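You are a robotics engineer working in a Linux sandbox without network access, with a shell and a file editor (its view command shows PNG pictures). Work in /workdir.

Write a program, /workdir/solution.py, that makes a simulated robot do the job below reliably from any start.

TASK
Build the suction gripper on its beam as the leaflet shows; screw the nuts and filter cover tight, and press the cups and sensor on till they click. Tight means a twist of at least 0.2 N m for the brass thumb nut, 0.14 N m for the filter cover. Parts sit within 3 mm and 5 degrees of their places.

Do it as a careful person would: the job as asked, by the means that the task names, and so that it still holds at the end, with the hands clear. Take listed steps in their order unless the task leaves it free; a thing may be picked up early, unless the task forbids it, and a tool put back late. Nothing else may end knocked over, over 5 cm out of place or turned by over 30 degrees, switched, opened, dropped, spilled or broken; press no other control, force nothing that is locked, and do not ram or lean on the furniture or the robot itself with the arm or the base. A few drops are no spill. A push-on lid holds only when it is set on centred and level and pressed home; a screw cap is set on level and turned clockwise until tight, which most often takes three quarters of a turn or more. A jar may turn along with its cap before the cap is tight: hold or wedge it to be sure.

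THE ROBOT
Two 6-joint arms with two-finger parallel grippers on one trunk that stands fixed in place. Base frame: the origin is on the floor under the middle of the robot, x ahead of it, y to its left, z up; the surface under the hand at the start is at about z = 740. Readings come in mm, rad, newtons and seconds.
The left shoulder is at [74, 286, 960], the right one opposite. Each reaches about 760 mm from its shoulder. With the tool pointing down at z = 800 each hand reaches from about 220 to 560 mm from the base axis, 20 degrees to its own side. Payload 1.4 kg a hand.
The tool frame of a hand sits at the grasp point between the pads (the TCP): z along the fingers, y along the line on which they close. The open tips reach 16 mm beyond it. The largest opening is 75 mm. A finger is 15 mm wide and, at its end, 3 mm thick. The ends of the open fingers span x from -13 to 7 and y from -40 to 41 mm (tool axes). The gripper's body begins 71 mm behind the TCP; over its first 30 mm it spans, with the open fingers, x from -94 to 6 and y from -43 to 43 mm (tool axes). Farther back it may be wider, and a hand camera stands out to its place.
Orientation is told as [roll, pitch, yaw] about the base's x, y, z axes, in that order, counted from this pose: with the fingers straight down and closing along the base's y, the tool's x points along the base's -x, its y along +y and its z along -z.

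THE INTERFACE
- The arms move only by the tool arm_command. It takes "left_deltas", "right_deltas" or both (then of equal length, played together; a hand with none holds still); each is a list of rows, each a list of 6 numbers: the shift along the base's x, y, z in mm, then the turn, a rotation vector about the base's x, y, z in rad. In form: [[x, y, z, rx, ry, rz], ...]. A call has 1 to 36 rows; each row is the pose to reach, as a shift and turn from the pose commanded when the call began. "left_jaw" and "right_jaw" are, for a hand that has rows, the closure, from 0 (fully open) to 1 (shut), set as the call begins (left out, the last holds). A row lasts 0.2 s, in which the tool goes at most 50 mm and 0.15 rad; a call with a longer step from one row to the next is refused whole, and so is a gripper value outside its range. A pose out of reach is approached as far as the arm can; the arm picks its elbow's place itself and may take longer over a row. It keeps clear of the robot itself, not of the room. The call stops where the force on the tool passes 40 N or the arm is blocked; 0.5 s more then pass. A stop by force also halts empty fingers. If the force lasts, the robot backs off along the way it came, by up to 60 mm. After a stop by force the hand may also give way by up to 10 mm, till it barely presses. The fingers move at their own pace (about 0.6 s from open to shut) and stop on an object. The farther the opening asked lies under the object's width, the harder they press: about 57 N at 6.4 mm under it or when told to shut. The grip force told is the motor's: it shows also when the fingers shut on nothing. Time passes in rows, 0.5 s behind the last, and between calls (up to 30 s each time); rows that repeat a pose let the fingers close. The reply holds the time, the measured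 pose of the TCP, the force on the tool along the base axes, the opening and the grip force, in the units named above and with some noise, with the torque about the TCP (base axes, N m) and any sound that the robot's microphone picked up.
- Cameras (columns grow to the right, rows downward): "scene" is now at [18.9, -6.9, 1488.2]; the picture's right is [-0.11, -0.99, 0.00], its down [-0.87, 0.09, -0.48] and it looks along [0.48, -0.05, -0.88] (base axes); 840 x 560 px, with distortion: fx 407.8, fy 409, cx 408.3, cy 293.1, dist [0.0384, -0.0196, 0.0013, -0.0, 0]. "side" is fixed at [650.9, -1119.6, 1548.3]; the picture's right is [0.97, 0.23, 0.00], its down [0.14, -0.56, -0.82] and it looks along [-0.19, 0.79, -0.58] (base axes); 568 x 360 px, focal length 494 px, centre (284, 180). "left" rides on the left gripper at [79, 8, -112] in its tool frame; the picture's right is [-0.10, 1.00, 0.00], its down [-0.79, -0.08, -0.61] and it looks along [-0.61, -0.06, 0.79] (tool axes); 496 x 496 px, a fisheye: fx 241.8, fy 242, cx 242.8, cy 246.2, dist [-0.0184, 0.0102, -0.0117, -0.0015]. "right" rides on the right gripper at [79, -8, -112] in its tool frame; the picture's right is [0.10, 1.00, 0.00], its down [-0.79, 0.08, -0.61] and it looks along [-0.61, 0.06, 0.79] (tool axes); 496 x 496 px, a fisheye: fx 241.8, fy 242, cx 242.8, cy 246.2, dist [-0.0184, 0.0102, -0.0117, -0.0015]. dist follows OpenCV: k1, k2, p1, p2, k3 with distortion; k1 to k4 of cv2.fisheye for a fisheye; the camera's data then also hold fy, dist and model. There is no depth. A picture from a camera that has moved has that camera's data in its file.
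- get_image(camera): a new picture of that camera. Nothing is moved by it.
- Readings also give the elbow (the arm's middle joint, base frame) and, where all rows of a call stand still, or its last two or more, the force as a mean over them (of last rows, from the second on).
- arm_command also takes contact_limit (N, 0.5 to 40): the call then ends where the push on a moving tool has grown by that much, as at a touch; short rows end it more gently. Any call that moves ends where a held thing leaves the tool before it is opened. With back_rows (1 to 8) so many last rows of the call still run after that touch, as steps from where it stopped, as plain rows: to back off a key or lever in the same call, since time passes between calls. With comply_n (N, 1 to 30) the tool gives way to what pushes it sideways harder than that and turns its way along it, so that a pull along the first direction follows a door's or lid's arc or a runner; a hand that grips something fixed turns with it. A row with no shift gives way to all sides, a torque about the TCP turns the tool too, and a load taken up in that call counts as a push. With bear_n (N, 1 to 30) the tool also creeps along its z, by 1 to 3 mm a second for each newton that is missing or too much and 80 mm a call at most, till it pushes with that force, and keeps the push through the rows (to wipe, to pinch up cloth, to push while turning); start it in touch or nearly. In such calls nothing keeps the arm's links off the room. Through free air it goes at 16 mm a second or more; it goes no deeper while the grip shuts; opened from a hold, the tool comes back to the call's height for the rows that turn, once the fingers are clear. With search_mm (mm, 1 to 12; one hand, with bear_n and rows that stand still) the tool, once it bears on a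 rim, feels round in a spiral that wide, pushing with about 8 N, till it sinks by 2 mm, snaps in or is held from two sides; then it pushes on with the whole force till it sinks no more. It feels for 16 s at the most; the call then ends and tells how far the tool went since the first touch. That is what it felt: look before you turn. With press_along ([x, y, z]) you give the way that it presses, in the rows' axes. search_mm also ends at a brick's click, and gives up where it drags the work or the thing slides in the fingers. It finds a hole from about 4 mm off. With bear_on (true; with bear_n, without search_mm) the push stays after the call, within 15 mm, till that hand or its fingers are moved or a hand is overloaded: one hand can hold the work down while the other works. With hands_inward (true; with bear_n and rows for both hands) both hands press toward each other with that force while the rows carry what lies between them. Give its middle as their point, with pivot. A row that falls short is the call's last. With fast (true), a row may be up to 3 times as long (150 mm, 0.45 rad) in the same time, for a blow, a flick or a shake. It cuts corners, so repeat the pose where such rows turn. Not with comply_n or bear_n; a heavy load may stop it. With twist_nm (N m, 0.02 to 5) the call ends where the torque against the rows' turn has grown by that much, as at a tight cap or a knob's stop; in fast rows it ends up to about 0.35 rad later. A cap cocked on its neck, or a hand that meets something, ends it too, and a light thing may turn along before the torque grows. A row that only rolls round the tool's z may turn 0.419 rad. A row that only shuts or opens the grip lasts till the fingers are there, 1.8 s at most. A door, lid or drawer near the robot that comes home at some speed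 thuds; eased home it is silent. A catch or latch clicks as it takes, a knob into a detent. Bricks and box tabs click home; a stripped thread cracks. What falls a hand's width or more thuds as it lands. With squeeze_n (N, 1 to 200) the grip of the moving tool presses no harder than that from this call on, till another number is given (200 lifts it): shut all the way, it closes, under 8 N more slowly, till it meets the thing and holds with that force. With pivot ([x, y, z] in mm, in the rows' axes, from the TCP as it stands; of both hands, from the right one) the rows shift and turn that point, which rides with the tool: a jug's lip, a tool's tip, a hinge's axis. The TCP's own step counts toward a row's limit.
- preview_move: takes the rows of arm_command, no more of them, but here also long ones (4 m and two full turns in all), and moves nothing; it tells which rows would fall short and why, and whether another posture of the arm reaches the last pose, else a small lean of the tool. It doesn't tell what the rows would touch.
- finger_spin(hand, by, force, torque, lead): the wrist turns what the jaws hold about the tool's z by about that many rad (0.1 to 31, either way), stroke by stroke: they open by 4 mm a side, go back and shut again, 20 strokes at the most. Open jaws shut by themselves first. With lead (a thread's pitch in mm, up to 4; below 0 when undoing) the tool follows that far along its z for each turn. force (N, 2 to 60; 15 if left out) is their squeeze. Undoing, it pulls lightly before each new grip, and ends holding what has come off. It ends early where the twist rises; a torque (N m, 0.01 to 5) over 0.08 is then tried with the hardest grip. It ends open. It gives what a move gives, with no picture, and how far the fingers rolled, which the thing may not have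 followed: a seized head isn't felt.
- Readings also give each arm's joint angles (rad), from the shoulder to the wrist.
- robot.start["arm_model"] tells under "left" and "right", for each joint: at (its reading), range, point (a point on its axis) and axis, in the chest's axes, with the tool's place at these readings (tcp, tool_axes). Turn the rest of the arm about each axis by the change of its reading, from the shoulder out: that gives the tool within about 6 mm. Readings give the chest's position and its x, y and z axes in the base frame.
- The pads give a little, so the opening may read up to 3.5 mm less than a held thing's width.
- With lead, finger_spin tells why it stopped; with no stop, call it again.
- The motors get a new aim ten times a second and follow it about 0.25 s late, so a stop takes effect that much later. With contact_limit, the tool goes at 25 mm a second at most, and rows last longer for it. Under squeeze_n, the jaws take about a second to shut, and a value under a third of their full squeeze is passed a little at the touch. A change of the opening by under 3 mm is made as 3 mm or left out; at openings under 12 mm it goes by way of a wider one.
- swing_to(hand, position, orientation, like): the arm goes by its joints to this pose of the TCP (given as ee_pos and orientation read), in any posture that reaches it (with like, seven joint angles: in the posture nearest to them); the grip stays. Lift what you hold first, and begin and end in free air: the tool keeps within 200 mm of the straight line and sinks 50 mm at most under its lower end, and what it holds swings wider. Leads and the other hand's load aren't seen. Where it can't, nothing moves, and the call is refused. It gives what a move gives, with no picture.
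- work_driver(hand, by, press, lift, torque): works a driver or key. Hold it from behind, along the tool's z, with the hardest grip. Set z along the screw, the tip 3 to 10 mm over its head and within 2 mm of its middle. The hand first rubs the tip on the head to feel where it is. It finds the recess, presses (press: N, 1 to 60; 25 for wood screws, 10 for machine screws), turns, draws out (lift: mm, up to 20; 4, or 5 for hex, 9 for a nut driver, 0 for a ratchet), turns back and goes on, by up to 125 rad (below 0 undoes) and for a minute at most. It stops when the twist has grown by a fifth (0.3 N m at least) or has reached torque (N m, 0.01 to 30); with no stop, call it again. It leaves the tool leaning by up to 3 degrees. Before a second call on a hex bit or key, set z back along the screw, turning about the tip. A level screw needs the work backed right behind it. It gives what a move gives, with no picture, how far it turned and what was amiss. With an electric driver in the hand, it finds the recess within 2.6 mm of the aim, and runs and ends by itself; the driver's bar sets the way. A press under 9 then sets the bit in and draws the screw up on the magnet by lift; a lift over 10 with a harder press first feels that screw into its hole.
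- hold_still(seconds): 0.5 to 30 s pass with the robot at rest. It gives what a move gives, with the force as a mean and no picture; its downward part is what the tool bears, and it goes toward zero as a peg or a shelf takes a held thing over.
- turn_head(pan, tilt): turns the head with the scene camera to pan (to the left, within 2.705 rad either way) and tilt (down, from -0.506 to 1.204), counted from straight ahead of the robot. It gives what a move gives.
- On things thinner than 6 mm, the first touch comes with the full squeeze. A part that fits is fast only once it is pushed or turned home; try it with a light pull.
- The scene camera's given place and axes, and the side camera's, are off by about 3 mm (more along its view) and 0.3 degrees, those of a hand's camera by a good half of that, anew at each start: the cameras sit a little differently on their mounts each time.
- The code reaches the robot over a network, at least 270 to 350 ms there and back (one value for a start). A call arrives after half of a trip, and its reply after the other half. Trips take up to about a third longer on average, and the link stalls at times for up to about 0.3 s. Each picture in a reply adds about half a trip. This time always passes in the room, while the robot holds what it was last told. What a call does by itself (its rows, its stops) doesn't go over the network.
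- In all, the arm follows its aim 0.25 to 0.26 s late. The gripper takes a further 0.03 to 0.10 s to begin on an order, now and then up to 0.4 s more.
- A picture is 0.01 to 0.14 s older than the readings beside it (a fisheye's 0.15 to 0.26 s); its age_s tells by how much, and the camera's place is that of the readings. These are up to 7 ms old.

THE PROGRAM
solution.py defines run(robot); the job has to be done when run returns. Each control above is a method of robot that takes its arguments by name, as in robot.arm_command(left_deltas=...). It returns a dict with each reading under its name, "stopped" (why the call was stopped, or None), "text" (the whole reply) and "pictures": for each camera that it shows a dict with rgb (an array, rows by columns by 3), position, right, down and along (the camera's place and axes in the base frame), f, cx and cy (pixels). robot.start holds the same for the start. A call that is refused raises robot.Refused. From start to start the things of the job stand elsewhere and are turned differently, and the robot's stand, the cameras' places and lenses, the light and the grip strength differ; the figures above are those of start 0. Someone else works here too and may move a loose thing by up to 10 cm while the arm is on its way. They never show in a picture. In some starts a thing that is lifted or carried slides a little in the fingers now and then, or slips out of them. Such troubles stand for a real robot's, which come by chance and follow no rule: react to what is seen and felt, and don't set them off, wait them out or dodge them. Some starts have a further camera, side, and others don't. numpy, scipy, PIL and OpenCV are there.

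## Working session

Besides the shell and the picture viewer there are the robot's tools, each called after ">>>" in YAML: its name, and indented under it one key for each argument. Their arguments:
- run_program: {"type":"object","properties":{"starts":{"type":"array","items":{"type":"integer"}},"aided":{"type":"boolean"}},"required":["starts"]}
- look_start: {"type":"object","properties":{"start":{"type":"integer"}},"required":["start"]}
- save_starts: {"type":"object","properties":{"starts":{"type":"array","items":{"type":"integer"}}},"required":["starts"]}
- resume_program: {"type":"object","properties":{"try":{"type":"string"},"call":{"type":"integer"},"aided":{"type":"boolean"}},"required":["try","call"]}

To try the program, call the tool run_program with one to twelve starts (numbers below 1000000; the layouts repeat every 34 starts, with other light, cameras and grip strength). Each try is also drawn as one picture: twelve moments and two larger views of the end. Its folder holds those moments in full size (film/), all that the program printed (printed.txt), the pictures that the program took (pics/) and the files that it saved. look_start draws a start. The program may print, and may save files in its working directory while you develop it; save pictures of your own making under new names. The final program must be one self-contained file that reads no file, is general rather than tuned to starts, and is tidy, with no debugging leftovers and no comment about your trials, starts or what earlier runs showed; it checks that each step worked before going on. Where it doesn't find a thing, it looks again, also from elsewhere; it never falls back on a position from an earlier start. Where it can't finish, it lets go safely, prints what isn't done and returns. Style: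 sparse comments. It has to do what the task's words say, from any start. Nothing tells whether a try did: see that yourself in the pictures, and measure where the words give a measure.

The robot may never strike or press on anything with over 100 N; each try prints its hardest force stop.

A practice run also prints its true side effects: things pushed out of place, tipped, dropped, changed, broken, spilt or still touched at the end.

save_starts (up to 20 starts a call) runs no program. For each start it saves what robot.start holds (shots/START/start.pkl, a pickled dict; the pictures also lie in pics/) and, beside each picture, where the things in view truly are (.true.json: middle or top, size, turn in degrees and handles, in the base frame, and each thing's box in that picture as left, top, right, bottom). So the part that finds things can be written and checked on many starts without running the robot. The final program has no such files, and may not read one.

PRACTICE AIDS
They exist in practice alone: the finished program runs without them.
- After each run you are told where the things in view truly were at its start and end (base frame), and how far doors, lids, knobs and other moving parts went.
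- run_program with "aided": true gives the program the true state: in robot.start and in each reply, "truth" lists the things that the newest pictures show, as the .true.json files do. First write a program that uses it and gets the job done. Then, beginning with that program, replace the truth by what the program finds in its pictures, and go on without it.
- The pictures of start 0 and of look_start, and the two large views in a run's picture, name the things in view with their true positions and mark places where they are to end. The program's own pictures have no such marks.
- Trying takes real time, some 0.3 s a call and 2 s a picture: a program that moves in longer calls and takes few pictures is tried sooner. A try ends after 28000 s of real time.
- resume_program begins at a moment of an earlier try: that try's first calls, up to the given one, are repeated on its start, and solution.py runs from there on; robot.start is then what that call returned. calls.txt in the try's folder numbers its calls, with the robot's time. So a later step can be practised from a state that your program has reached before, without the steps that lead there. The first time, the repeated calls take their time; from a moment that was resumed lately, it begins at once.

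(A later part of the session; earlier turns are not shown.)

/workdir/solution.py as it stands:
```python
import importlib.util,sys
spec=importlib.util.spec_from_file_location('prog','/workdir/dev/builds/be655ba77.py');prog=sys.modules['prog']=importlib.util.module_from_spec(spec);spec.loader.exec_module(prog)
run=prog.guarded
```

```bash
cd /workdir; cat src/30_arm.py
```

```text
# ---------------------------------------------------------------- an arm

FLEX = np.array([0, 1.2, -2.0, 10.0, 0, 0]) * 1e-3          # rad per N m, between reading and link
BACKLASH = np.array([3.3, 1.7, 0.3, 1.4, 3.3, 2.5]) * 1e-3
INWARD = rad(70)                                            # the trunk stops the first joint soon after
STIFFNESS = np.array([80.0, 80.0, 80.0, 10.0, 10.0, 10.0])  # N m per rad
# What is learnt of an arm: joint offsets, their local drift, its base's shift against the beam, its camera's turn.
ERROR_SPREAD = np.r_[rad([1.7, 1.0, 1.0, 2.8, 1.6, 3.6]), np.array([1.5, 2, 2, 3, 2.5, 2.5]) * 1e-3, 6, 6, 1.5, [0.003] * 3]
LEAD_SPREAD = np.array([3.0, 4.0, 5.0, 8.0, 7.0, 6.0]) * 1e-3
PULSE_GAIN = np.array([0.6, 0.7, 0.6, 0.45, 0.45, 0.5])
PULSE_NOISE = np.array([1.5, 3.0, 4.0, 2.0, 1.5, 2.0]) * 1e-3

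# Outline of the open right gripper as its camera sees it: segments in tool axes.
GRIPPER_OUTLINE = np.array([
    [11.4, 56.2, -57.3, 10.1, 42.6, -20.8], [9.7, 41.3, -15.8, 7.9, 38.7, 8.7], [-4.4, 36.5, 13.6, -43.9, 36.3, -43.2],
    [4.7, 37.4, 14.7, -1.1, 37.5, 15.3], [-21.2, 51.8, -69.5, 15.2, 52.4, -69.0], [9.7, -44.0, -20.6, 12.0, -55.9, -55.2],
    [7.6, -39.5, 8.6, 9.3, -42.7, -15.9], [-35.1, -36.9, -32.9, -1.3, -35.8, 9.4], [11.9, -56.1, -58.0, 12.9, -55.4, -73.3],
    [2.2, 18.7, -72.2, 1.2, -0.8, -71.8], [9.3, -6.3, -66.0, 9.3, -24.2, -66.0], [-4.6, -2.0, -67.4, -4.6, -1.7, -60.4],
]).reshape(-1, 2, 3)

# A finger from its inner face outward: (z, x from, x to, thickness).
FINGER = np.array([(16, -3, 7, 2), (8, -8, 8, 3), (-20, -28, 10, 6.5), (-48, -47, 11.5, 15), (-58, -75, 12, 19),
                   (-72, -94, 13, 19)], float)


def gripper_hulls(opening):
    """Convex pieces of the gripper, in tool axes."""
    hulls = [corners((13, -94), (-46, 46), (-65, -100)), corners((-10, -75), (-32, 32), (-100, -200))]
    for s in (-1, 1):
        rings = [corners((x0, x1), s * (opening / 2 + np.array([0, thick])), [z]) for z, x0, x1, thick in FINGER]
        hulls += [np.vstack(pair) for pair in zip(rings, rings[1:])]
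    return hulls


def nominal_mount(side):
    along = unit([-0.6117, 0.0594 * side, 0.7888])
    right = np.array([0.0976 * side, 0.9952, 0])
    right = unit(right - along * (along @ right))
    return pose(np.c_[right, np.cross(along, right), along], [78.5, -7.8 * side, -112.3])


def blend(A, B, t, turn=None):
    """Pose between A and B; a tool that closes level keeps doing so."""
    turn = wrap(yaw_of(B) - yaw_of(A)) if turn is None else turn
    rest = logm((rz(turn) @ A[:3, :3]).T @ B[:3, :3])
    return pose(rz(turn * t) @ A[:3, :3] @ expm(rest * t), A[:3, 3] * (1 - t) + B[:3, 3] * t)


class Arm:
    """Moves one arm by its true pose, working against the friction of each joint."""

    def __init__(self, robot, name):
        self.robot, self.name = robot, name
        self.errors, self.doubt = np.zeros(18), np.diag(ERROR_SPREAD**2)
        self.play, self.seat = np.zeros(6), nominal_mount(SIDE[name])
        self.lead_trim, self.pulse_trim = np.zeros((2, 6)), np.zeros((2, 6))
        self.travel = np.zeros(6)
        self.q = self.joints(robot.start)
        self.take(robot.start)
        self.lead_doubt = np.diag(np.r_[np.zeros(6), LEAD_SPREAD, LEAD_SPREAD]**2)
        self.reset_aim(0.5)

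    def reset_aim(self, spread, strain=0.0):
        """Takes the measured pose for the commanded one, with so many mm of doubt."""
        self.aim = forward(self.name, self.q + strain)
        self.lead_doubt[:6], self.lead_doubt[:, :6] = 0, 0
        self.lead_doubt[:6, :6] = np.diag(spread * np.repeat([1, 0.004], 3))**2

    def joints(self, reply):
        return np.delete(reply[self.name + "_joint angles"], 2)

    def take(self, reply):
        q = self.joints(reply)
        self.play = np.clip(self.play + (q - self.q) / BACKLASH, -1, 1)
        self.travel += abs(q - self.q)
        self.q, self.reply = q, reply
        self.opening = reply[self.name + "_opening"]
        self.force = np.array(reply.get(self.name + "_mean force", reply[self.name + "_contact_force"]))
        self.load = jacobian(self.name, q).T @ np.r_[1e-3 * self.force, reply[self.name + "_torque"]]

    @property
    def offset(self):
        return self.errors[:6] + self.errors[6:12]

    @property
    def base(self):
        return self.errors[12:15]

    @property
    def mount(self):
        return self.seat @ pose(expm(self.errors[15:]))

    @property
    def link_angles(self):
        return self.q + self.offset + FLEX * gravity(self.name, self.q) - BACKLASH * self.play

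    @property
    def tool(self):
        return shifted(forward(self.name, self.link_angles), self.base)

    def jacobian(self, point):
        return jacobian(self.name, self.link_angles, point - self.base)

    def reading_for(self, T):
        q = inverse(self.name, shifted(T, -self.base))
        return q - self.offset - FLEX * gravity(self.name, q)

    def slack(self, T):
        """How far the nearest joint is from its limit at these poses."""
        q = inverse(self.name, shifted(T, -self.base))
        limits = np.minimum(q - self.offset - Q_MIN, Q_MAX - q + self.offset).min(-1)
        return np.minimum(limits, np.minimum(q[..., 2] - Q_MIN[2], 2.5 * (INWARD - q[..., 0])))

    def friction(self, q):
        """Half width of each joint's dead band, and the command offset at its middle."""
        load = gravity(self.name, q)
        band = np.array([6.5, 10, 5, 22, 18, 14]) + np.array([0, 2.3, 2.7, 8, 8, 8]) * abs(load)
        return band * 1e-3, -np.array([0, 0.5, 0.8, 4, 4, 4]) * load * 1e-3

    def send(self, commands, opening=None, **options):
        """Plays joint commands, one a row."""
        poses = []
        for q in commands:
            T, before = forward(self.name, np.clip(q, Q_MIN + 0.005, Q_MAX - 0.005)), poses[-1] if poses else self.aim
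            step = gap(before, T)
            n = int(max(norm(step[:3]) / 49, norm(step[3:]) / 0.145) / (3 if options.get("fast") else 1)) + 1
            poses += [twist(step * (k + 1) / n, before[:3, 3]) @ before for k in range(n)]
        if opening is not None:
            options[self.name + "_jaw"] = float(np.clip(1 - opening / 75, 0, 1))
        for i in range(0, len(poses), 36):
            rows = [gap(self.aim, T).tolist() for T in poses[i:i + 36]]
            reply = self.robot.arm_command(**{self.name + "_deltas": rows}, **options)
            self.take(reply)
            if reply["stopped"]:
                self.reset_aim(4.0)
                break
            if any("out of reach" in key for key in reply):
                self.reset_aim(6.0, -self.load / STIFFNESS)
                raise Trouble(f"the {self.name} arm fell short")
            self.aim = poses[i:i + 36][-1]
        return reply

    def rest_command(self):
        return self.q + self.friction(self.q)[1]

    def commands_for(self, poses):
        """Commands that lead each joint by its friction, the readings they should give and the ways they end in."""
        commands, way, last = [], np.zeros(6), self.q - BACKLASH * self.play
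        for T in poses:
            q = self.reading_for(T)
            way = np.clip(way + (q - last) / 0.002, -1, 1)
            band, sag = self.friction(q)
            lead = band + np.where(way > 0, *self.lead_trim)
            commands.append(q + sag + way * (lead + BACKLASH))
            last = q
        return commands, last + way * BACKLASH, way

    def route(self, targets, speed):
        """Poses a row apart through the targets, easing in and out."""
        poses = [self.tool] + list(targets)
        steps = [gap(a, b) for a, b in zip(poses, poses[1:])]
        knots = np.cumsum([0] + [max(norm(s[:3]), 330 * norm(s[3:]), 1e-3) for s in steps])
        n = int(knots[-1] / (0.2 * speed) * 1.3) + 2
        t = np.arange(1, n + 1) / n
        places = np.interp((t - 0.3 * np.sin(2 * np.pi * t) / (2 * np.pi)) * knots[-1], knots, np.arange(len(knots)))
        spans = np.minimum(places.astype(int), len(steps) - 1)
        return [blend(poses[k], poses[k + 1], u - k) for k, u in zip(spans, places)]

    def glide(self, *targets, speed=200, opening=None, free=True):
        before = self.q
        commands, goal, way = self.commands_for(self.route(targets, speed))
        reply = self.send(commands + commands[-1:] * 2 + [goal + self.friction(goal)[1]], opening)
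        if reply["stopped"]:
            raise Trouble(f"the {self.name} arm was stopped: {reply['stopped']}")
        if free:
            self.learn(goal, way * (abs(goal - before) > 0.02) * (abs(way) > 0.9))

    def learn(self, goal, way):
        """Kalman update of the commanded pose and the leads from where the moved joints came to rest."""
        R, moved = self.aim[:3, :3], way != 0
        turn = np.eye(6)
        turn[3:, 3:] = R
        H = np.c_[np.linalg.solve(jacobian(self.name, self.q), turn), np.diag(way > 0) * -1, np.diag(way < 0)][moved]
        P = self.lead_doubt + np.diag(np.r_[np.zeros(6), LEAD_SPREAD, LEAD_SPREAD] * 0.15)**2
        S = H @ P @ H.T + np.diag(LEAD_SPREAD[moved] * 0.5)**2
        limit = 3 * np.sqrt(np.diag(S))
        K = P @ H.T @ np.linalg.inv(S)
        x, self.lead_doubt = K @ np.clip((self.q - goal)[moved], -limit, limit), P - K @ H @ P
        self.aim = pose(R @ expm(x[3:6]), self.aim[:3, 3] + x[:3])
        self.lead_trim = self.lead_trim + x[6:].reshape(2, 6)

    def nudge(self, step):
        """Moves joints by a few mrad with one short pulse of the command."""
        way, before = np.sign(step), self.q
        step = step + BACKLASH * (way - self.play) * abs(way)
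        band, sag = self.friction(before)
        kick = way * (1.55 * band + np.where(way > 0, *self.pulse_trim)) + step / PULSE_GAIN
        rest = before + sag
        self.send([rest, rest + kick, rest], fast=True)
        learn = 0.6 * np.clip((step - self.q + before) * way, -0.006, 0.006) / PULSE_GAIN
        self.pulse_trim = np.clip(self.pulse_trim + learn * np.array([way > 0, way < 0]), -0.02, 0.03)

    def settle(self, target, tolerance=(1.0, 1.0, 1.0, 0.02), point=(0, 0, 0), tries=6):
        """Brings a point of the tool within the tolerance (x, y, z, turn) of where the target pose has it."""
        weight = 1 / np.r_[tolerance[:3], [tolerance[3]] * 3]
        here = pose(None, point)
        for attempt in range(tries + 1):
            error = gap(self.tool @ here, target @ here) * weight
            if abs(error).max() < 1 or attempt == tries:
                return abs(error).max()
            J = self.jacobian(apply(self.tool, point)) * weight[:, None]
            plans = []
            for use in map(np.array, itertools.product((0, 1), repeat=6)):
                step = np.linalg.solve((J * use).T @ (J * use) + np.eye(6) * 0.03**-2, (J * use).T @ error)
                noise = (PULSE_NOISE + 0.15 * abs(step)) * use
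                plans.append((norm(error - J @ step)**2 + 0.4 * norm(J * noise)**2, step * use))
            cost, step = min(plans, key=lambda plan: plan[0])
            if cost > norm(error)**2 - 0.3:
                return abs(error).max()
            if abs(step).max() > 0.025:
                self.glide(target, speed=60)
            else:
                self.nudge(step)

    def grip(self, opening, rows=3, **options):
        self.send([self.rest_command()] * rows, opening, **options)

    def bearing_down(self, commands, point, force):
        """The commands with a downward push at a point added."""
        wrench = np.r_[0, 0, -1e-3 * force, 0, 0, 0]
        return [q + jacobian(self.name, q + self.offset, point - self.base).T @ wrench / STIFFNESS for q in commands]

    def dip_commands(self, point, depth):
        """Commands that lower a point by the shoulder alone, which keeps it from straying sideways."""
        band, sag = self.friction(self.q)
        lead, drop = band[1] + self.lead_trim[0, 1], depth / -self.jacobian(point)[2, 1]
        return [self.q + sag + np.eye(6)[1] * (lead + drop * k / 3) for k in (1, 2, 3, 3)]

    def twirl(self, target, point, depth, force, angles):
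        """Sets a point down and turns to and fro about it under a light push, so that a hole finds its pin."""
        path = np.concatenate([np.linspace(a, b, int(abs(b - a) / 0.1) + 2)[1:] for a, b in zip((0, *angles), angles)])
        commands = self.bearing_down(self.commands_for([turned(target, a, point) for a in path])[0], point, force)
        self.send(self.dip_commands(point, depth) + commands + commands[-1:], fast=True)

    def push(self, target, point, force):
        commands = self.commands_for(self.route([target], 30))[0]
        commands = [self.bearing_down([q], point, force * (k + 1) / len(commands))[0] for k, q in enumerate(commands)]
        self.send(commands + commands[-1:] * 2)

    def stroke(self, start, centre, angle, opening, wait, force=0.0, **options):
        """Sets the fingers, waits so many rows for them and turns about the vertical through the centre."""
        n = int(abs(angle) / 0.13) + 2
        t = np.arange(1, n + 1) / n
        t = t - 0.2 * np.sin(2 * np.pi * t) / (2 * np.pi)
        commands, goal, _ = self.commands_for([turned(start, angle * u, centre) for u in t])
        commands = self.bearing_down(commands, centre, force)
        rows = [self.rest_command()] * wait + commands + commands[-1:] + [goal + self.friction(goal)[1]]
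        return self.send(rows, opening, fast=True, **options)

    def twist_about(self, point):
        """The torque on the tool about the vertical through a point, N m."""
        return self.reply[self.name + "_torque"][2] + 1e-3 * np.cross(self.tool[:3, 3] - point, self.force)[2]

    def picture(self):
        keep = np.ones(18)
        keep[6:12] = np.exp(-self.travel.sum() / 1.5 - 0.15 * np.minimum(self.travel / 0.005, 1))
        self.errors, self.travel = self.errors * keep, np.zeros(6)
        self.doubt = self.doubt * np.outer(keep, keep) + np.diag(ERROR_SPREAD**2 * (1 - keep**2))
        view = View(self.robot.get_image(camera=self.name)["pictures"][self.name], self.tool @ self.mount)
        for hull in gripper_hulls(self.opening):
            view.hide(apply(self.tool, hull))
        return view

    def sensitivity(self, view):
        """How the arm's errors move things in its picture, and the spread of that twist about the camera."""
        G = np.zeros((6, 18))
        G[:, :6] = G[:, 6:12] = -self.jacobian(view.eye)
        G[:3, 12:15], G[3:, 15:] = -np.eye(3), -view.C[:3, :3]
        return G, G @ self.doubt @ G.T + np.diag([0.3] * 3 + [0.0007] * 3)**2

    def doubt_at(self, view, point):
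        """Covariance of where a point appears in a view, from the arm's errors."""
        A = np.c_[np.eye(3), np.cross(np.eye(3), point - view.eye).T]
        return A @ self.sensitivity(view)[1] @ A.T

    def unsettle(self, share):
        self.doubt = self.doubt + np.diag(share * ERROR_SPREAD)**2

    def correct(self, view, G, S, fit):
        self.errors = self.errors + self.doubt @ G.T @ np.linalg.solve(S, fit.x)
        view.C = self.tool @ self.mount

    def calibrate(self, view, marks, others):
        """Kalman update of the arm's errors from the marks in its picture. Returns the fit's score."""
        G, S = self.sensitivity(view)
        if np.sqrt(np.diag(S)[3:].max()) > 0.012:
            best, random = Fit(np.zeros(6), view.eye), np.random.default_rng(0)
            for k in range(50):
                start = random.multivariate_normal(np.zeros(6), S) * (k > 0)
                fit = view.fit(marks, others, S, (16, 12, 8, 6, 4, 3, 2, 2), view.eye, start)
                best = fit if fit.score * fit.count > best.score * best.count else best
                if best.score > (0.75 if k < 8 else 0.62):
                    break
            if best.score < 0.5 or best.count < 150:
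                return 0.0
            self.correct(view, G, S, best)
            G, S = self.sensitivity(view)
        fit = view.fit(marks, others, S, (6, 4, 3, 2, 2), view.eye)
        if fit.score < 0.45 or fit.count < 80:
            return 0.0
        self.correct(view, G, S, fit)
        W, PG = np.linalg.inv(S), self.doubt @ G.T
        self.doubt = self.doubt - PG @ (W - W @ np.linalg.solve(fit.info + W, W)) @ PG.T
        self.doubt = (self.doubt + self.doubt.T) / 2
        return fit.score

    def seat_camera(self, view):
        """Finds how the camera sits on its mount from the outline of the open fingers."""
        side, t = SIDE[self.name], np.linspace(0, 1, 10)[:, None]
        ends = GRIPPER_OUTLINE * [1, side, 1]
        P = (ends[:, :1] * (1 - t) + ends[:, 1:] * t).reshape(-1, 3)
        G = np.repeat(unit(ends[:, 1] - ends[:, 0]), 10, 0) * side
        sigma, x = np.array([2.0] * 3 + [0.003] * 3), np.zeros(6)

        def seat(x):
            return nominal_mount(side) @ pose(expm(x[3:]), x[:3])

        for reach in (10, 7, 4, 3, 2, 2):
            uv, n = view.lens.across(inv(seat(x)), P, G)
            offset, quality = match(view.image, uv, n, np.full((len(P), 3), 1 / 240), reach)
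            J = np.stack([((view.lens.project(apply(inv(seat(x + e)), P)) - uv) * n).sum(1) / e.sum()
                          for e in np.diag(sigma * 1e-3)], 1)
            dx = np.zeros(6)
            for _ in range(4):
                w = quality / (1 + ((offset - J @ dx) / max(0.3 * reach, 0.5))**2)**2
                dx = np.linalg.solve((J.T * w) @ J + np.diag(sigma**-2), (J.T * w) @ offset - x / sigma**2)
            x = x + dx
        return np.mean((quality > 0) & (abs(offset - J @ dx) < 0.7)), seat(x)


def find_beam(view):
    """Searches a picture from a fixed camera for the beam. Returns the score and the body."""
    P, G, gauges, weight = view.outline(*(lambda b: (b, [b]))(Body(BEAM, pose(None, (540, 0, TABLE)))))
    keep = np.random.default_rng(0).random(len(P)) < weight * 500 / max(weight.sum(), 1)
    P, G, gauges = P[keep] - (540, 0, TABLE), G[keep], gauges[keep]
    if len(P) < 50:
        return 0.0, None
    image, ys, guesses = cv2.GaussianBlur(view.image, (0, 0), 1.0), np.arange(-120, 121, 6), []
    for yaw, x in itertools.product(rad([-4, -2, 0, 2, 4]), range(380, 720, 3)):
        n = view.lens.across(inv(view.C) @ pose(rz(yaw), (x, 0, TABLE)), P, G)[1]
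        uv = view.project(P @ rz(yaw).T + np.c_[0 * ys + x, ys, 0 * ys + TABLE][:, None])
        merit = np.clip(((sample(image, uv + 2 * n) - sample(image, uv - 2 * n)) * gauges).sum(2), -0.3, 0.7).mean(1)
        guesses.append((merit.max(), x, ys[merit.argmax()], yaw))
    found = []
    for _, x, y, yaw in sorted(guesses)[-4:]:
        beam = Body(BEAM, pose(rz(yaw), (x, y, TABLE)))
        fit = view.fit([beam], [], [10, 10, 3, 0.004, 0.004, 0.02], (4, 3, 2, 2, 2))
        T = fit.D @ beam.T
        found.append((fit.score, Body(BEAM, pose(rz(yaw_of(T)), (T[0, 3], T[1, 3], TABLE)))))
    return max(found, key=lambda f: f[0])
```

```bash
cd /workdir; cat src/40_world.py; cat dev/hook.py dev/mock.py build.py
```

```text
# ---------------------------------------------------------------- the table

CELL = 2.5
GRID = np.stack(np.meshgrid(np.arange(100, 1020, CELL), np.arange(-620, 620, CELL), indexing="ij"), -1)
PLATFORM = 160, 865     # front edge and top of the platform that carries the arms
OTHER, WOOD, GREY, GOLD, RED, BLUE = range(6)
KINDS_BY_TINT = {BLUE: ["cross arm"], GOLD: ["nut", "sensor"], RED: ["cup"], GREY: ["cover", "filter"]}
TILTS = {"nut": (45, 90, 135), "cup": (80,), "filter": (90,), "cover": (90,)}


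def cells(X):
    ij = np.clip(np.round((X[..., :2] - GRID[0, 0]) / CELL).astype(int), 0, np.array(GRID.shape[:2]) - 1)
    return ij[..., 0], ij[..., 1]


def disc(radius):
    n = int(radius / CELL + 0.5)
    return (np.hypot(*np.mgrid[-n:n + 1, -n:n + 1]) * CELL <= radius + 0.5).astype(np.uint8)


def tint_of(colour):
    r, g, b = np.moveaxis(colour, -1, 0)
    rules = [(r > 1.6 * g + 4, RED), (b > 1.5 * r + 6, BLUE), ((g > 1.6 * b + 4) & (r > g), GOLD),
             (b > 0.84 * r, GREY), (g > 70, WOOD)]
    return np.select(*zip(*rules), OTHER).astype(np.uint8)


class Level:
    """What some views show at each cell of a level, apart from the bodies already known."""

    def __init__(self, views, height, area, known, top):
        self.views, self.area = views, area
        self.points = np.c_[GRID[area], np.full(area.sum(), TABLE + height)]
        self.tints, self.greens, self.weights = [], [], []
        for view in views:
            uv = np.zeros(GRID.shape)
            uv[area] = view.project(self.points)
            colour = sample(view.image, uv)[area]
            self.tints.append(tint_of(colour))
            self.greens.append(colour[:, 1].copy())
            D = self.points - view.eye
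            far, ground = norm(D, axis=1), self.points - D * (height - 1) / D[:, 2:]
            self.weights.append(view.shows(self.points) * np.minimum(280 / far, 1.4)**3 * (far < 560) * top[cells(ground)])
        self.doubt = 0.02 + 0.12 * sum(self.weights)
        self.explain(known)

    def explain(self, bodies):
        for view, tints, greens, weights in zip(self.views, self.tints, self.greens, self.weights):
            k = np.flatnonzero(weights)
            D = self.points[k] - view.eye
            depth, colour, who = cast(bodies, view.eye, unit(D))
            k, far, depth, colour = (a[who != -1] for a in (k, norm(D, axis=1), depth, colour))
            alike = (tints[k] != GREY) | ((greens[k] > 0.58 * colour[:, 1]) & (greens[k] < 1.25 * colour[:, 1]))
            weights[k[(depth < far) | ((tint_of(colour) == tints[k]) & alike)]] = 0

    def share(self, tint):
        votes = np.zeros(self.area.shape, np.float32)
        votes[self.area] = sum(w * (t == tint) for t, w in zip(self.tints, self.weights)) / (sum(self.weights) + self.doubt)
        return votes


def find_rectangle(votes, width, length, yaws, rim=8):
    """The rectangle that stands out best from its rim: how well, and its pose on the table."""
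    n = int((np.hypot(width, length) / 2 + rim) / CELL) + 1
    spots, best = np.moveaxis(np.mgrid[-n:n + 1, -n:n + 1], 0, -1) * CELL, (-1, None)
    for yaw in yaws:
        out = (abs(spots @ rz(yaw)[:2, :2]) - [width / 2, length / 2]).max(-1)
        inner = np.clip(0.5 - out / CELL, 0, 1)
        ring = np.clip(0.5 - (out - rim) / CELL, 0, 1) - inner
        merit = cv2.filter2D(votes, -1, inner / inner.sum() - 0.7 * ring / ring.sum(), borderType=cv2.BORDER_CONSTANT)
        ij = np.unravel_index(merit.argmax(), merit.shape)
        if merit[ij] > best[0]:
            best = merit[ij], pose(rz(yaw), (*GRID[ij], TABLE))
    return best


def draw(heights, body):
    """Raises a height map to the top of each of the body's solids."""
    for solid in body.shape.solids:
        X = apply(body.T, solid.hull)
        lo, hi = cells(X.min(0) - CELL), cells(X.max(0) + CELL)
        patch = heights[lo[0]:hi[0] + 1, lo[1]:hi[1] + 1]
        outline = cv2.convexHull(np.round((X[:, :2] - GRID[lo])[:, ::-1] / CELL * 16).astype(np.int32))
        inside = cv2.fillConvexPoly(np.zeros(patch.shape, np.uint8), outline, 1, shift=4) > 0
        patch[inside] = np.maximum(patch[inside], X[:, 2].max())


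class World:
    def __init__(self, beam):
        self.beam, self.seats = beam, seats_on(beam)
        self.plates, self.leaflet, self.loose = [], [], []
        self.top, self.wall = np.ones(GRID.shape[:2], bool), np.inf

    @property
    def fitted(self):
        return [seat for seat in self.seats if seat.filled]

    def bodies(self, *without):
        return [b for b in [self.beam] + self.plates + self.leaflet + self.loose + self.fitted if b not in without]

    def around(self, body, reach=150):
        return [b for b in self.bodies(body) if norm(b.centre - body.centre) < b.shape.radius + body.shape.radius + reach]

    def missing(self, kind):
        return max(NEEDED[kind] - sum(p.kind == kind for p in self.loose + self.fitted), 0)

    def ground(self):
        """Heights of the table, the robot's own platform and the leaflet."""
        heights = np.where(GRID[..., 0] < PLATFORM[0], PLATFORM[1], TABLE).astype(np.float32)
        for body in self.leaflet:
            foot = (GRID - body.p[:2]) @ rz(yaw_of(body.T))[:2, :2]
            under = (foot[..., 0] > -3) & (abs(foot[..., 1]) < body.shape.hull[:, 1].max() + 3)
            heights[under] += np.minimum((foot[under, 0] + 3) * np.tan(LEAFLET_SLOPE), 270)
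        return heights

    def map_table(self, views):
        """Finds the table's top, the leaflet and the plates."""
        everywhere = np.ones(GRID.shape[:2], bool)
        level = Level(views, 1, everywhere, [self.beam], everywhere)
        wood, grey = level.share(WOOD), level.share(GREY)
        _, labels, stats, _ = cv2.connectedComponentsWithStats(cv2.erode((wood > 0.5).astype(np.uint8), disc(4)))
        outline = cv2.findNonZero((labels == 1 + stats[1:, cv2.CC_STAT_AREA].argmax()).astype(np.uint8))
        self.top = cv2.dilate(cv2.fillConvexPoly(np.zeros(wood.shape, np.uint8), cv2.convexHull(outline), 1), disc(4)) > 0
        self.wall = GRID[self.top][:, 1].max()
        foot = np.minimum(np.roll(grey, -2, 0), np.roll(wood, 3, 0)) * (abs(GRID[..., 0] - self.beam.p[0] - 150) < 120)
        merit, T = find_rectangle(foot, 8, 420, rad(np.arange(-20, 20.1, 0.5)))
        note('leaflet',merit,T[:3,3])
        self.leaflet = [Body(LEAFLET, T @ pose(ry(-LEAFLET_SLOPE), (-4, 0, 0)))] if merit > 0.25 else []
        votes, self.plates = Level(views, PLATE_TOP, self.top, [self.beam] + self.leaflet, self.top).share(GREY), []
        for shape in PLATES:
            merit, T = find_rectangle(votes, *np.ptp(shape.hull, axis=0)[:2], rad(np.arange(0, 180, 3)))
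            if merit > 0.5:
                plate = Body(shape, T)
                locate(self.best_views(views, plate.centre, 4), plate, self.bodies(), [2, 2, 0.01, 1e-4, 1e-4, 0.03], (4, 3, 2))
                self.plates.append(plate)
                footprint = np.zeros_like(votes)
                draw(footprint, plate)
                votes[footprint > 0] = 0

    def best_views(self, views, point, count, without=None):
        """The nearest views with a free sight of the point, from different sides."""
        ring = point + corners((-12, 12), (-12, 12), (0, 8))
        known, ranked, chosen = self.bodies(without), [], []
        for view in views:
            far = norm(ring - view.eye, axis=1)
            clear = view.shows(ring) & (cast(known, view.eye, unit(ring - view.eye))[0] > far - 10)
            if clear.mean() > 0.6:
                ranked.append((clear.mean()**2 / far.mean(), view))
        while ranked and len(chosen) < count:
            ranked.sort(key=lambda r: r[0])
            chosen.append(ranked.pop()[1])
            way = unit(chosen[-1].eye - point)
            ranked = [(w * min(1, 0.55 + 0.6 * norm(unit(v.eye - point) - way)), v) for w, v in ranked]
        return chosen

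    def resting(self, kind, R, xy):
        """A part turned by R with its middle over xy, on the table or on a plate."""
        shape = SHAPES[kind]
        on_plate = any(p.shape.distance(apply(inv(p.T), [[*xy, TABLE + 4]]))[0] < 0 for p in self.plates)
        z = TABLE + PLATE_TOP * on_plate - (shape.hull @ R[2]).min()
        return Part(kind, pose(R, (*(xy - R[:2] @ shape.centre), z)))

    def guesses(self, kind, xy, yaw, usual):
        """Ways in which a part may rest, each with the spread of its fit."""
        flat, turning, free = [5, 5, 0.01, 1e-4, 1e-4, 1e-4], [5, 5, 0.01, 1e-4, 1e-4, 0.2], [5, 5, 2, 0.15, 0.15, 0.25]
        ways = [rz(a) for a in np.arange(12) * np.pi / 6]
        if kind == "cross arm":
            turns = [(rz(yaw), turning)] if usual else [(rz(yaw) @ ry(rad(a)), free) for a in (90, -90, 110, -110)]
        elif kind == "sensor":
            faces = (ry(np.pi / 2), np.eye(3)) if usual else (rx(np.pi / 2), rx(np.pi))
            turns = [(R @ face, turning) for face in faces for R in ways[:6 if abs(face[2, 2]) > 0.5 else 12]]
        elif usual:
            turns = [(np.eye(3), flat)]
        else:
            turns = [(R @ ry(rad(a)), free) for a in TILTS[kind] for R in ways] + [(rx(np.pi), flat)] * (kind != "filter")
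        return [(self.resting(kind, R, xy), spread) for R, spread in turns]

    def identify(self, views, kinds, xy, yaw=0.0, without=None):
        """The kind and pose that best explain the edges round a spot: score and part."""
        views = self.best_views(views, np.r_[xy, TABLE + 12], 3, without)
        others = [b for b in self.bodies(without) if norm(b.centre[:2] - xy) < b.shape.radius + 150]
        best = (0.0, None)
        for usual in (True, False):
            for kind in kinds if best[0] < 0.7 else ():
                tried = [(locate(views[:1], part, others, spread, (6, 4, 3, 2)), part, spread)
                         for part, spread in self.guesses(kind, xy, yaw, usual)]
                for _, part, spread in sorted(tried, key=lambda t: -t[0])[:6]:
                    locate(views[::-1], part, others, spread, (4, 3, 2))
                    score = locate(views, part, others, np.minimum(spread, [1, 1, 1, 0.05, 0.05, 0.05]), (3, 2))
                    score -= 0.1 * (not usual) + 0.06 * max(abs(self.support_gap(part, others)) - 1.5, 0)
                    best = max(best, (score, part), key=lambda b: b[0])
        return best

    @staticmethod
    def support_gap(part, others):
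        """How far a part floats over what is under and round it; below 0 where it overlaps."""
        X = apply(part.T, np.vstack([part.shape.hull, part.shape.centre]))
        return min([X[:, 2].min() - TABLE] + [b.shape.distance(apply(inv(b.T), X)).min() for b in others])

    def search(self, views):
        """Adds the parts that the views show and that are not yet known."""
        taken = np.zeros(self.top.shape, np.float32)
        for body in self.leaflet:
            draw(taken, body)
        taken = cv2.dilate(taken, disc(6))
        draw(taken, self.beam)
        top = cv2.erode(self.top.astype(np.uint8), disc(3)) > 0
        area = top & (taken == 0) & (GRID[..., 0] < 860)
        level, found = Level(views, 12, area, self.bodies(), top), []
        for tint in KINDS_BY_TINT:
            found += self.search_level(level, tint)
        if len(views) > 1 and (self.missing("filter") or self.missing("cover")):
            found += self.search_level(Level(views, 22, area, self.bodies(), top), GREY)
        return found

    def search_level(self, level, tint):
        kinds, found = KINDS_BY_TINT[tint], []
        taken, spot = np.zeros(GRID.shape[:2], np.float32), disc(7)
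        for part in self.loose:
            draw(taken, part)
        untried = (cv2.dilate(taken, disc(4)) == 0).astype(np.float32)
        for _ in range(NEEDED[kinds[0]] + 5):
            votes = level.share(tint) * untried
            dense = cv2.filter2D(votes, -1, spot / spot.sum())
            if dense.max() < (0.4 if tint == GREY else 0.5) or (tint == GREY and not any(map(self.missing, kinds))):
                break
            if tint == BLUE:
                merit, T = find_rectangle(votes, 22, 140, rad(np.arange(0, 180, 6)))
                xy, yaw = T[:2, 3], yaw_of(T)
                if merit < 0.3:
                    break
            else:
                xy, yaw = GRID[np.unravel_index(dense.argmax(), dense.shape)], 0.0
                for _ in range(4):
                    w = (votes > 0.6 * dense.max()) * (norm(GRID - xy, axis=-1) < 24) + 1e-12
                    xy = np.tensordot(w, GRID, 2) / w.sum()
            score, part = self.identify(level.views, kinds, xy, yaw)
            note('  blob', kinds, xy, float(dense.max()), score, part and (part.kind, part.centre.round(1), round(np.degrees(tilt_of(part.T)))))
            untried[norm(GRID - xy, axis=-1) < 20] = 0
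            if score + 0.4 * dense.max() > 0.62:
                self.loose.append(part)
                found.append(part)
                level.explain([part])
        return found

    def absent(self, view, part, fit):
        """Whether a view shows plainly that the part is not where it was."""
        if fit.count < 15 or fit.score > 0.4:
            return False
        points = apply(fit.D @ part.T, part.shape.centre + 0.6 * (part.shape.edges(UP)[0] - part.shape.centre))
        points = points[view.shows(points)]
        _, colour, who = cast([part.moved(fit.D)] + self.around(part), view.eye, unit(points - view.eye))
        if (who == 0).sum() < 20:
            return False
        seen = sample(view.image, view.project(points[who == 0])[None])[0]
        agree = np.mean(tint_of(seen) == tint_of(colour[who == 0]))
        note('   absent?', part.kind, part.centre, fit.score, fit.count, agree)
        return agree < 0.5 or fit.score < 0.08

    def recheck(self, view, point, without):
        """Forgets the parts near a point that have been moved. Returns whether there were any."""
        near = [p for p in self.loose if p is not without and norm(p.centre - point) < 130 + p.shape.radius]
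        spread = [2.5, 2.5, 1.0, 1e-4, 1e-4, 0.03]
        gone = [p for p in near if self.absent(view, p, view.fit([p], self.around(p), spread, (5, 3, 2), p.centre))]
        self.loose = [p for p in self.loose if p not in gone]
        return bool(gone)

# ======== development hook
import pickle,sys,time
np.set_printoptions(precision=2,suppress=True,linewidth=200)
LOG=open('log.txt','a',buffering=1) if os.path.basename(os.getcwd())[:3].isdigit() else sys.stdout
class Tap:
    def __init__(s,robot,n=0):
        s.r=robot;s.start=robot.start;s.Refused=robot.Refused;s.n=n;s.t=0;s.truth=robot.start.get('truth');s.f=open('calls.pkl','wb')
        pickle.dump(('start',{},dict(robot.start)),s.f)
    def __getattr__(s,name):
        if name.startswith('__'): raise AttributeError(name)
        def call(**kw):
            r=getattr(s.r,name)(**kw);s.n+=1;s.t=r.get('t',s.t);s.truth=r.get('truth',s.truth)
            pickle.dump((name,kw,dict(r)),s.f);s.f.flush()
            extra=[f'{k}={v}' for k,v in r.items() if v is not None and not k.startswith(('left_','right_','chest','head')) and 'joints allow' not in k and k not in('t','text','pictures','truth','stops so far')]
            if extra and name!='get_image': note('   !',*extra)
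            return r
        return call
    def __reduce__(s): return (int,())
TAP=[None]
def note(*a):
    t=TAP[0];print(f'{t.n:4d} {t.t:6.1f}' if t else '',*[np.round(x,2) if isinstance(x,(float,np.ndarray)) else x for x in a],file=LOG)
def overlay(view,bodies,others=(),k=2):
    im=cv2.resize((255*np.clip(view.image[:,:,::-1]/255.,0,1)**.9).astype(np.uint8),None,fx=k,fy=k,interpolation=cv2.INTER_CUBIC)
    for b in bodies:
        P,G,g,w=view.outline(b,list(bodies)+list(others))
        if not len(P): continue
        uv,n=view.lens.across(inv(view.C),P,G);d,q=match(view.image,uv,n,g,2.5)
        for u,a,c in zip(uv,d,q): cv2.circle(im,tuple(np.round(k*(u+.5)-.5).astype(int)),1 if k>2 else 0,(0,255,0) if c>0 and abs(a)<.7 else (0,255,255) if c>0 else (0,0,255),-1)
    return im[::-1,::-1].copy() if view.lens.fisheye else im
def snap(tag,view,bodies=(),others=()):
    os.makedirs('v',exist_ok=True);im=view.image;view.image=np.clip(im,0,400).astype(np.float16)
    pickle.dump((view,[b.T for b in bodies],[(b.shape,b.squash) for b in bodies],[Body(b.shape,b.T,b.squash) for b in others]),open(f'v/{TAP[0].n:04d}_{tag.replace(" ","_")}.pkl','wb'));view.image=im
def deg(x): return np.r_[x[:3],np.degrees(x[3:])]
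def guarded(robot):
    import traceback
    try: run(robot)
    except Exception as e:
        traceback.print_exc(file=LOG);print('EXC',repr(e)[:200])
NAMES={'blue cross arm':'cross arm','white filter element':'filter','brass thumb nut':'nut','red suction cup':'cup'}
RESUME=None
def tap(robot):
    TAP[0]=Tap(robot);return TAP[0]
def restored(job):
    if not RESUME: return job
    j,n=pickle.load(open('/workdir/runs/'+RESUME,'rb'));j.robot=job.robot;job.robot.n=n;j.begin=lambda:None
    for a in j.arms: a.robot=job.robot
    for p in j.world.loose+j.world.seats: p.shape=SHAPES[p.kind]
    return j
def checkpoint(job,shaken):
    if shaken: return
    job.__dict__.pop('begin',None);os.makedirs('ck',exist_ok=True)
    pickle.dump((job,TAP[0].n),open(f'ck/{TAP[0].n}.pkl','wb'));note('checkpoint','cpu',round(time.process_time()))
def true_of(b):
    T=[t for t in TAP[0].truth or [] if norm(np.array(t['centre'][:2])-b.centre[:2])<15 and NAMES.get(t['name'])==b.kind]
    return [(t['centre'],t['tilt'],t['yaw'],t['foot_top_z']) for t in T]
def describe(m): return f"{m.cost:5.1f} {m.part.kind:9s} at {m.part.centre[:2].round()} tilt {np.degrees(tilt_of(m.part.T)):.0f} {m.hold.arm.name} h{m.hold.handle.point,m.hold.handle.axis,m.hold.handle.lift} o{m.hold.opening:.0f} pick({np.degrees(wrap(m.heading)):.0f},{np.degrees(m.lean):.0f}) -> {'SEAT '+str(m.seat.p[:2].round()) if m.seat else m.spot} ({np.degrees(wrap(m.end_heading)):.0f},{np.degrees(m.end_lean):.0f})"
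def probe_note(job,arm,seat,ahead):
    """dev: a picture while the part is on its pin, to measure the vision's bias"""
    job.sight(arm,seat);note('ONPIN',seat.kind,arm.name,(job.held.p-seat.home[:3,3])@ahead,np.degrees(job.held.T[:3,2]@ahead)[:2],true_of(job.held))
"""Offline stand-in: perfect tracking up to a dead band, drawn pictures, no contact."""
import sys,os,json,glob,pickle;sys.path.insert(0,'/workdir/dev')
import prog;from prog import *
NAMES={'blue cross arm':'cross arm','white filter element':'filter','brass thumb nut':'nut','red suction cup':'cup'}
def truth(s):
    T={}
    for f in glob.glob(f'/workdir/shots/{s}/pics/*.true.json'):
        for t in json.load(open(f))['things']: T[(t['name'],tuple(t['centre']))]=t
    return list(T.values())
class Mock:
    class Refused(Exception): pass
    def __init__(s,n):
        s.start=pickle.load(open(f'/workdir/shots/{n}/start.pkl','rb'));s.start['truth']=truth(n);s.t=0
        s.q={h:np.delete(s.start[h+'_joint angles'],2) for h in SIDE};s.aim={h:forward(h,s.q[h]) for h in SIDE};s.open={h:75 for h in SIDE}
        s.bodies=[Body(BEAM,pose(None,[*pickle.load(open('/workdir/tmp/beams.pkl','rb'))[n][:2,3],740]))]+[Body(SHAPES[NAMES[t['name']]],pose(rz(rad(t['yaw'])),[*t['centre'][:2],t['foot_top_z'][0]])) for t in s.start['truth']]
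        if os.path.exists(f'/workdir/tmp/world{n}.pkl'):
            w=pickle.load(open(f'/workdir/tmp/world{n}.pkl','rb'));s.bodies=[w.beam]+w.plates+[Body(LEAFLET,b.T) for b in w.leaflet]+w.loose;s.loose=w.loose
        s.held=None;s.turns=0
        s.seat={h:Arm(s,h).seat_camera(View(s.start['pictures'][h]))[1] for h in SIDE}
    def reply(s):
        r=dict(t=s.t,stopped=None,text='')
        for h in SIDE: r.update({h+'_joint angles':np.insert(s.q[h],2,0).round(3).tolist(),h+'_opening':s.open[h],h+'_contact_force':[0,0,0],h+'_torque':[0,0,0],h+'_grip_force':0})
        return r
    def arm_command(s,**kw):
        for h in SIDE:
            if h+'_deltas' not in kw: continue
            last=s.aim[h];assert 1<=len(kw[h+'_deltas'])<=36
            for row in kw[h+'_deltas']:
                T=twist(np.array(row),s.aim[h][:3,3])@s.aim[h];g=gap(last,T);last=T;k=3 if kw.get('fast') else 1
                if norm(g[:3])>50*k or norm(g[3:])>.15*k: raise s.Refused('step')
                band,sag=Arm.friction(type('A',(),dict(name=h)),s.q[h]);c=inverse(h,T)-sag
                s.q[h]=s.q[h]+(np.clip(s.q[h],c-band*1.55,c+band*1.55)-s.q[h])*PULSE_GAIN if k==3 else np.clip(s.q[h],c-band,c+band);s.t+=.2
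            s.aim[h]=last
            T=forward(h,s.q[h]+FLEX*gravity(h,s.q[h]));extra={}
            if s.held and s.held[0]==h: s.held[1].T=T@s.held[2]
            if h+'_jaw' in kw:
                o=75*(1-kw[h+'_jaw']);s.open[h]=o
                for p in s.loose:
                    for hd in HANDLES[p.kind]:
                        if norm(apply(p.T,hd.point)-apply(T,GRIP))<7 and o<hd.width and s.open[h]==o:
                            s.open[h]=max(hd.width-1,o)
                            if not s.held and 'twist_nm' not in kw and p.p[2]<765: s.held=(h,p,inv(T)@p.T)
                            if 'twist_nm' in kw:
                                home=796 if p.kind=='nut' else 788.5;p.T=raised(p.T,-min(1.5,p.p[2]-home))
                                if p.p[2]<home+.1: extra['stopped']='torque'
                if s.open[h]==o and s.held and o>21:
                    p=s.held[1];s.held=None
                    if p.p[2]<765:
                        R=p.T[:3,:3];k=abs(R[2]).argmax();ax=np.cross(R[:,k]*np.sign(R[2,k]),UP);R=expm(unit(ax)*np.arcsin(norm(ax)))@R;p.T=World(s.bodies[0]).resting(p.kind,R,p.centre[:2]).T
                    else: p.T=pose(rz(yaw_of(p.T)),(*p.p[:2],740+{'cross arm':34.6,'nut':62,'cup':73.6,'filter':54.8,'cover':54,'sensor':44}[p.kind]))
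            if s.open[h]<1: extra['heard']='snap'
            extra[h+'_torque']=[0,0,.7]
        s.t+=.8;return {**s.reply(),**extra}
    def hold_still(s,seconds): return s.reply()
    def get_image(s,camera):
        p=dict(s.start['pictures'][camera])
        if camera in SIDE:
            C=forward(camera,s.q[camera]+FLEX*gravity(camera,s.q[camera]))@s.seat[camera];L=Lens(p)
            g=np.stack(np.meshgrid(np.arange(496),np.arange(496)),-1).reshape(-1,2)
            if not hasattr(s,'D'): s.D=L.rays(g)
            D=s.D@C[:3,:3].T;d,c,w=cast(s.bodies,C[:3,3],D);X=C[:3,3]+D*d[:,None]-s.bodies[0].p;c[(w==-1)&((abs(X[:,1])>467)|(X[:,0]<-265)|(X[:,0]>345))]=(60,60,62)
            p['rgb']=cv2.GaussianBlur(c.reshape(496,496,3),(0,0),.7).astype(np.uint8)
        return dict(pictures={camera:p})
if __name__=='__main__':
    os.makedirs('/workdir/tmp/mock',exist_ok=True);os.chdir('/workdir/tmp/mock');run(Mock(int(sys.argv[1])))
"""build.py            -> dev/prog.py only
   build.py dev [RESUME] -> solution.py that loads src + hook (development only)
   build.py FILE       -> the same with FILE appended
   build.py final      -> self-contained solution.py"""
import glob,sys,hashlib,re
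src=''.join(open(f).read() for f in sorted(glob.glob('/workdir/src/*.py')))
mode=sys.argv[1] if len(sys.argv)>1 else None
full=src+open('/workdir/dev/hook.py').read()+(open(mode).read() if mode not in(None,'final','dev') else '')
if len(sys.argv)>2: full+=f'\nRESUME={sys.argv[2]!r}\n'
open('/workdir/dev/prog.py','w').write(full)
if mode=='final':
    out=''.join(l for l in src.splitlines(True) if not re.match(r'\s*(note|snap|checkpoint|probe_note)\(|\s*robot = tap\(|\s*job = restored\(|\s*C0 = ',l))
    compile(out,'solution.py','exec');open('/workdir/solution.py','w').write(out)
elif mode:
    f='/workdir/dev/builds/b%s.py'%hashlib.md5(full.encode()).hexdigest()[:8];open(f,'w').write(full)
    open('/workdir/solution.py','w').write(f'''import importlib.util,sys
spec=importlib.util.spec_from_file_location('prog',{f!r});prog=sys.modules['prog']=importlib.util.module_from_spec(spec);spec.loader.exec_module(prog)
run=prog.guarded
''')
```

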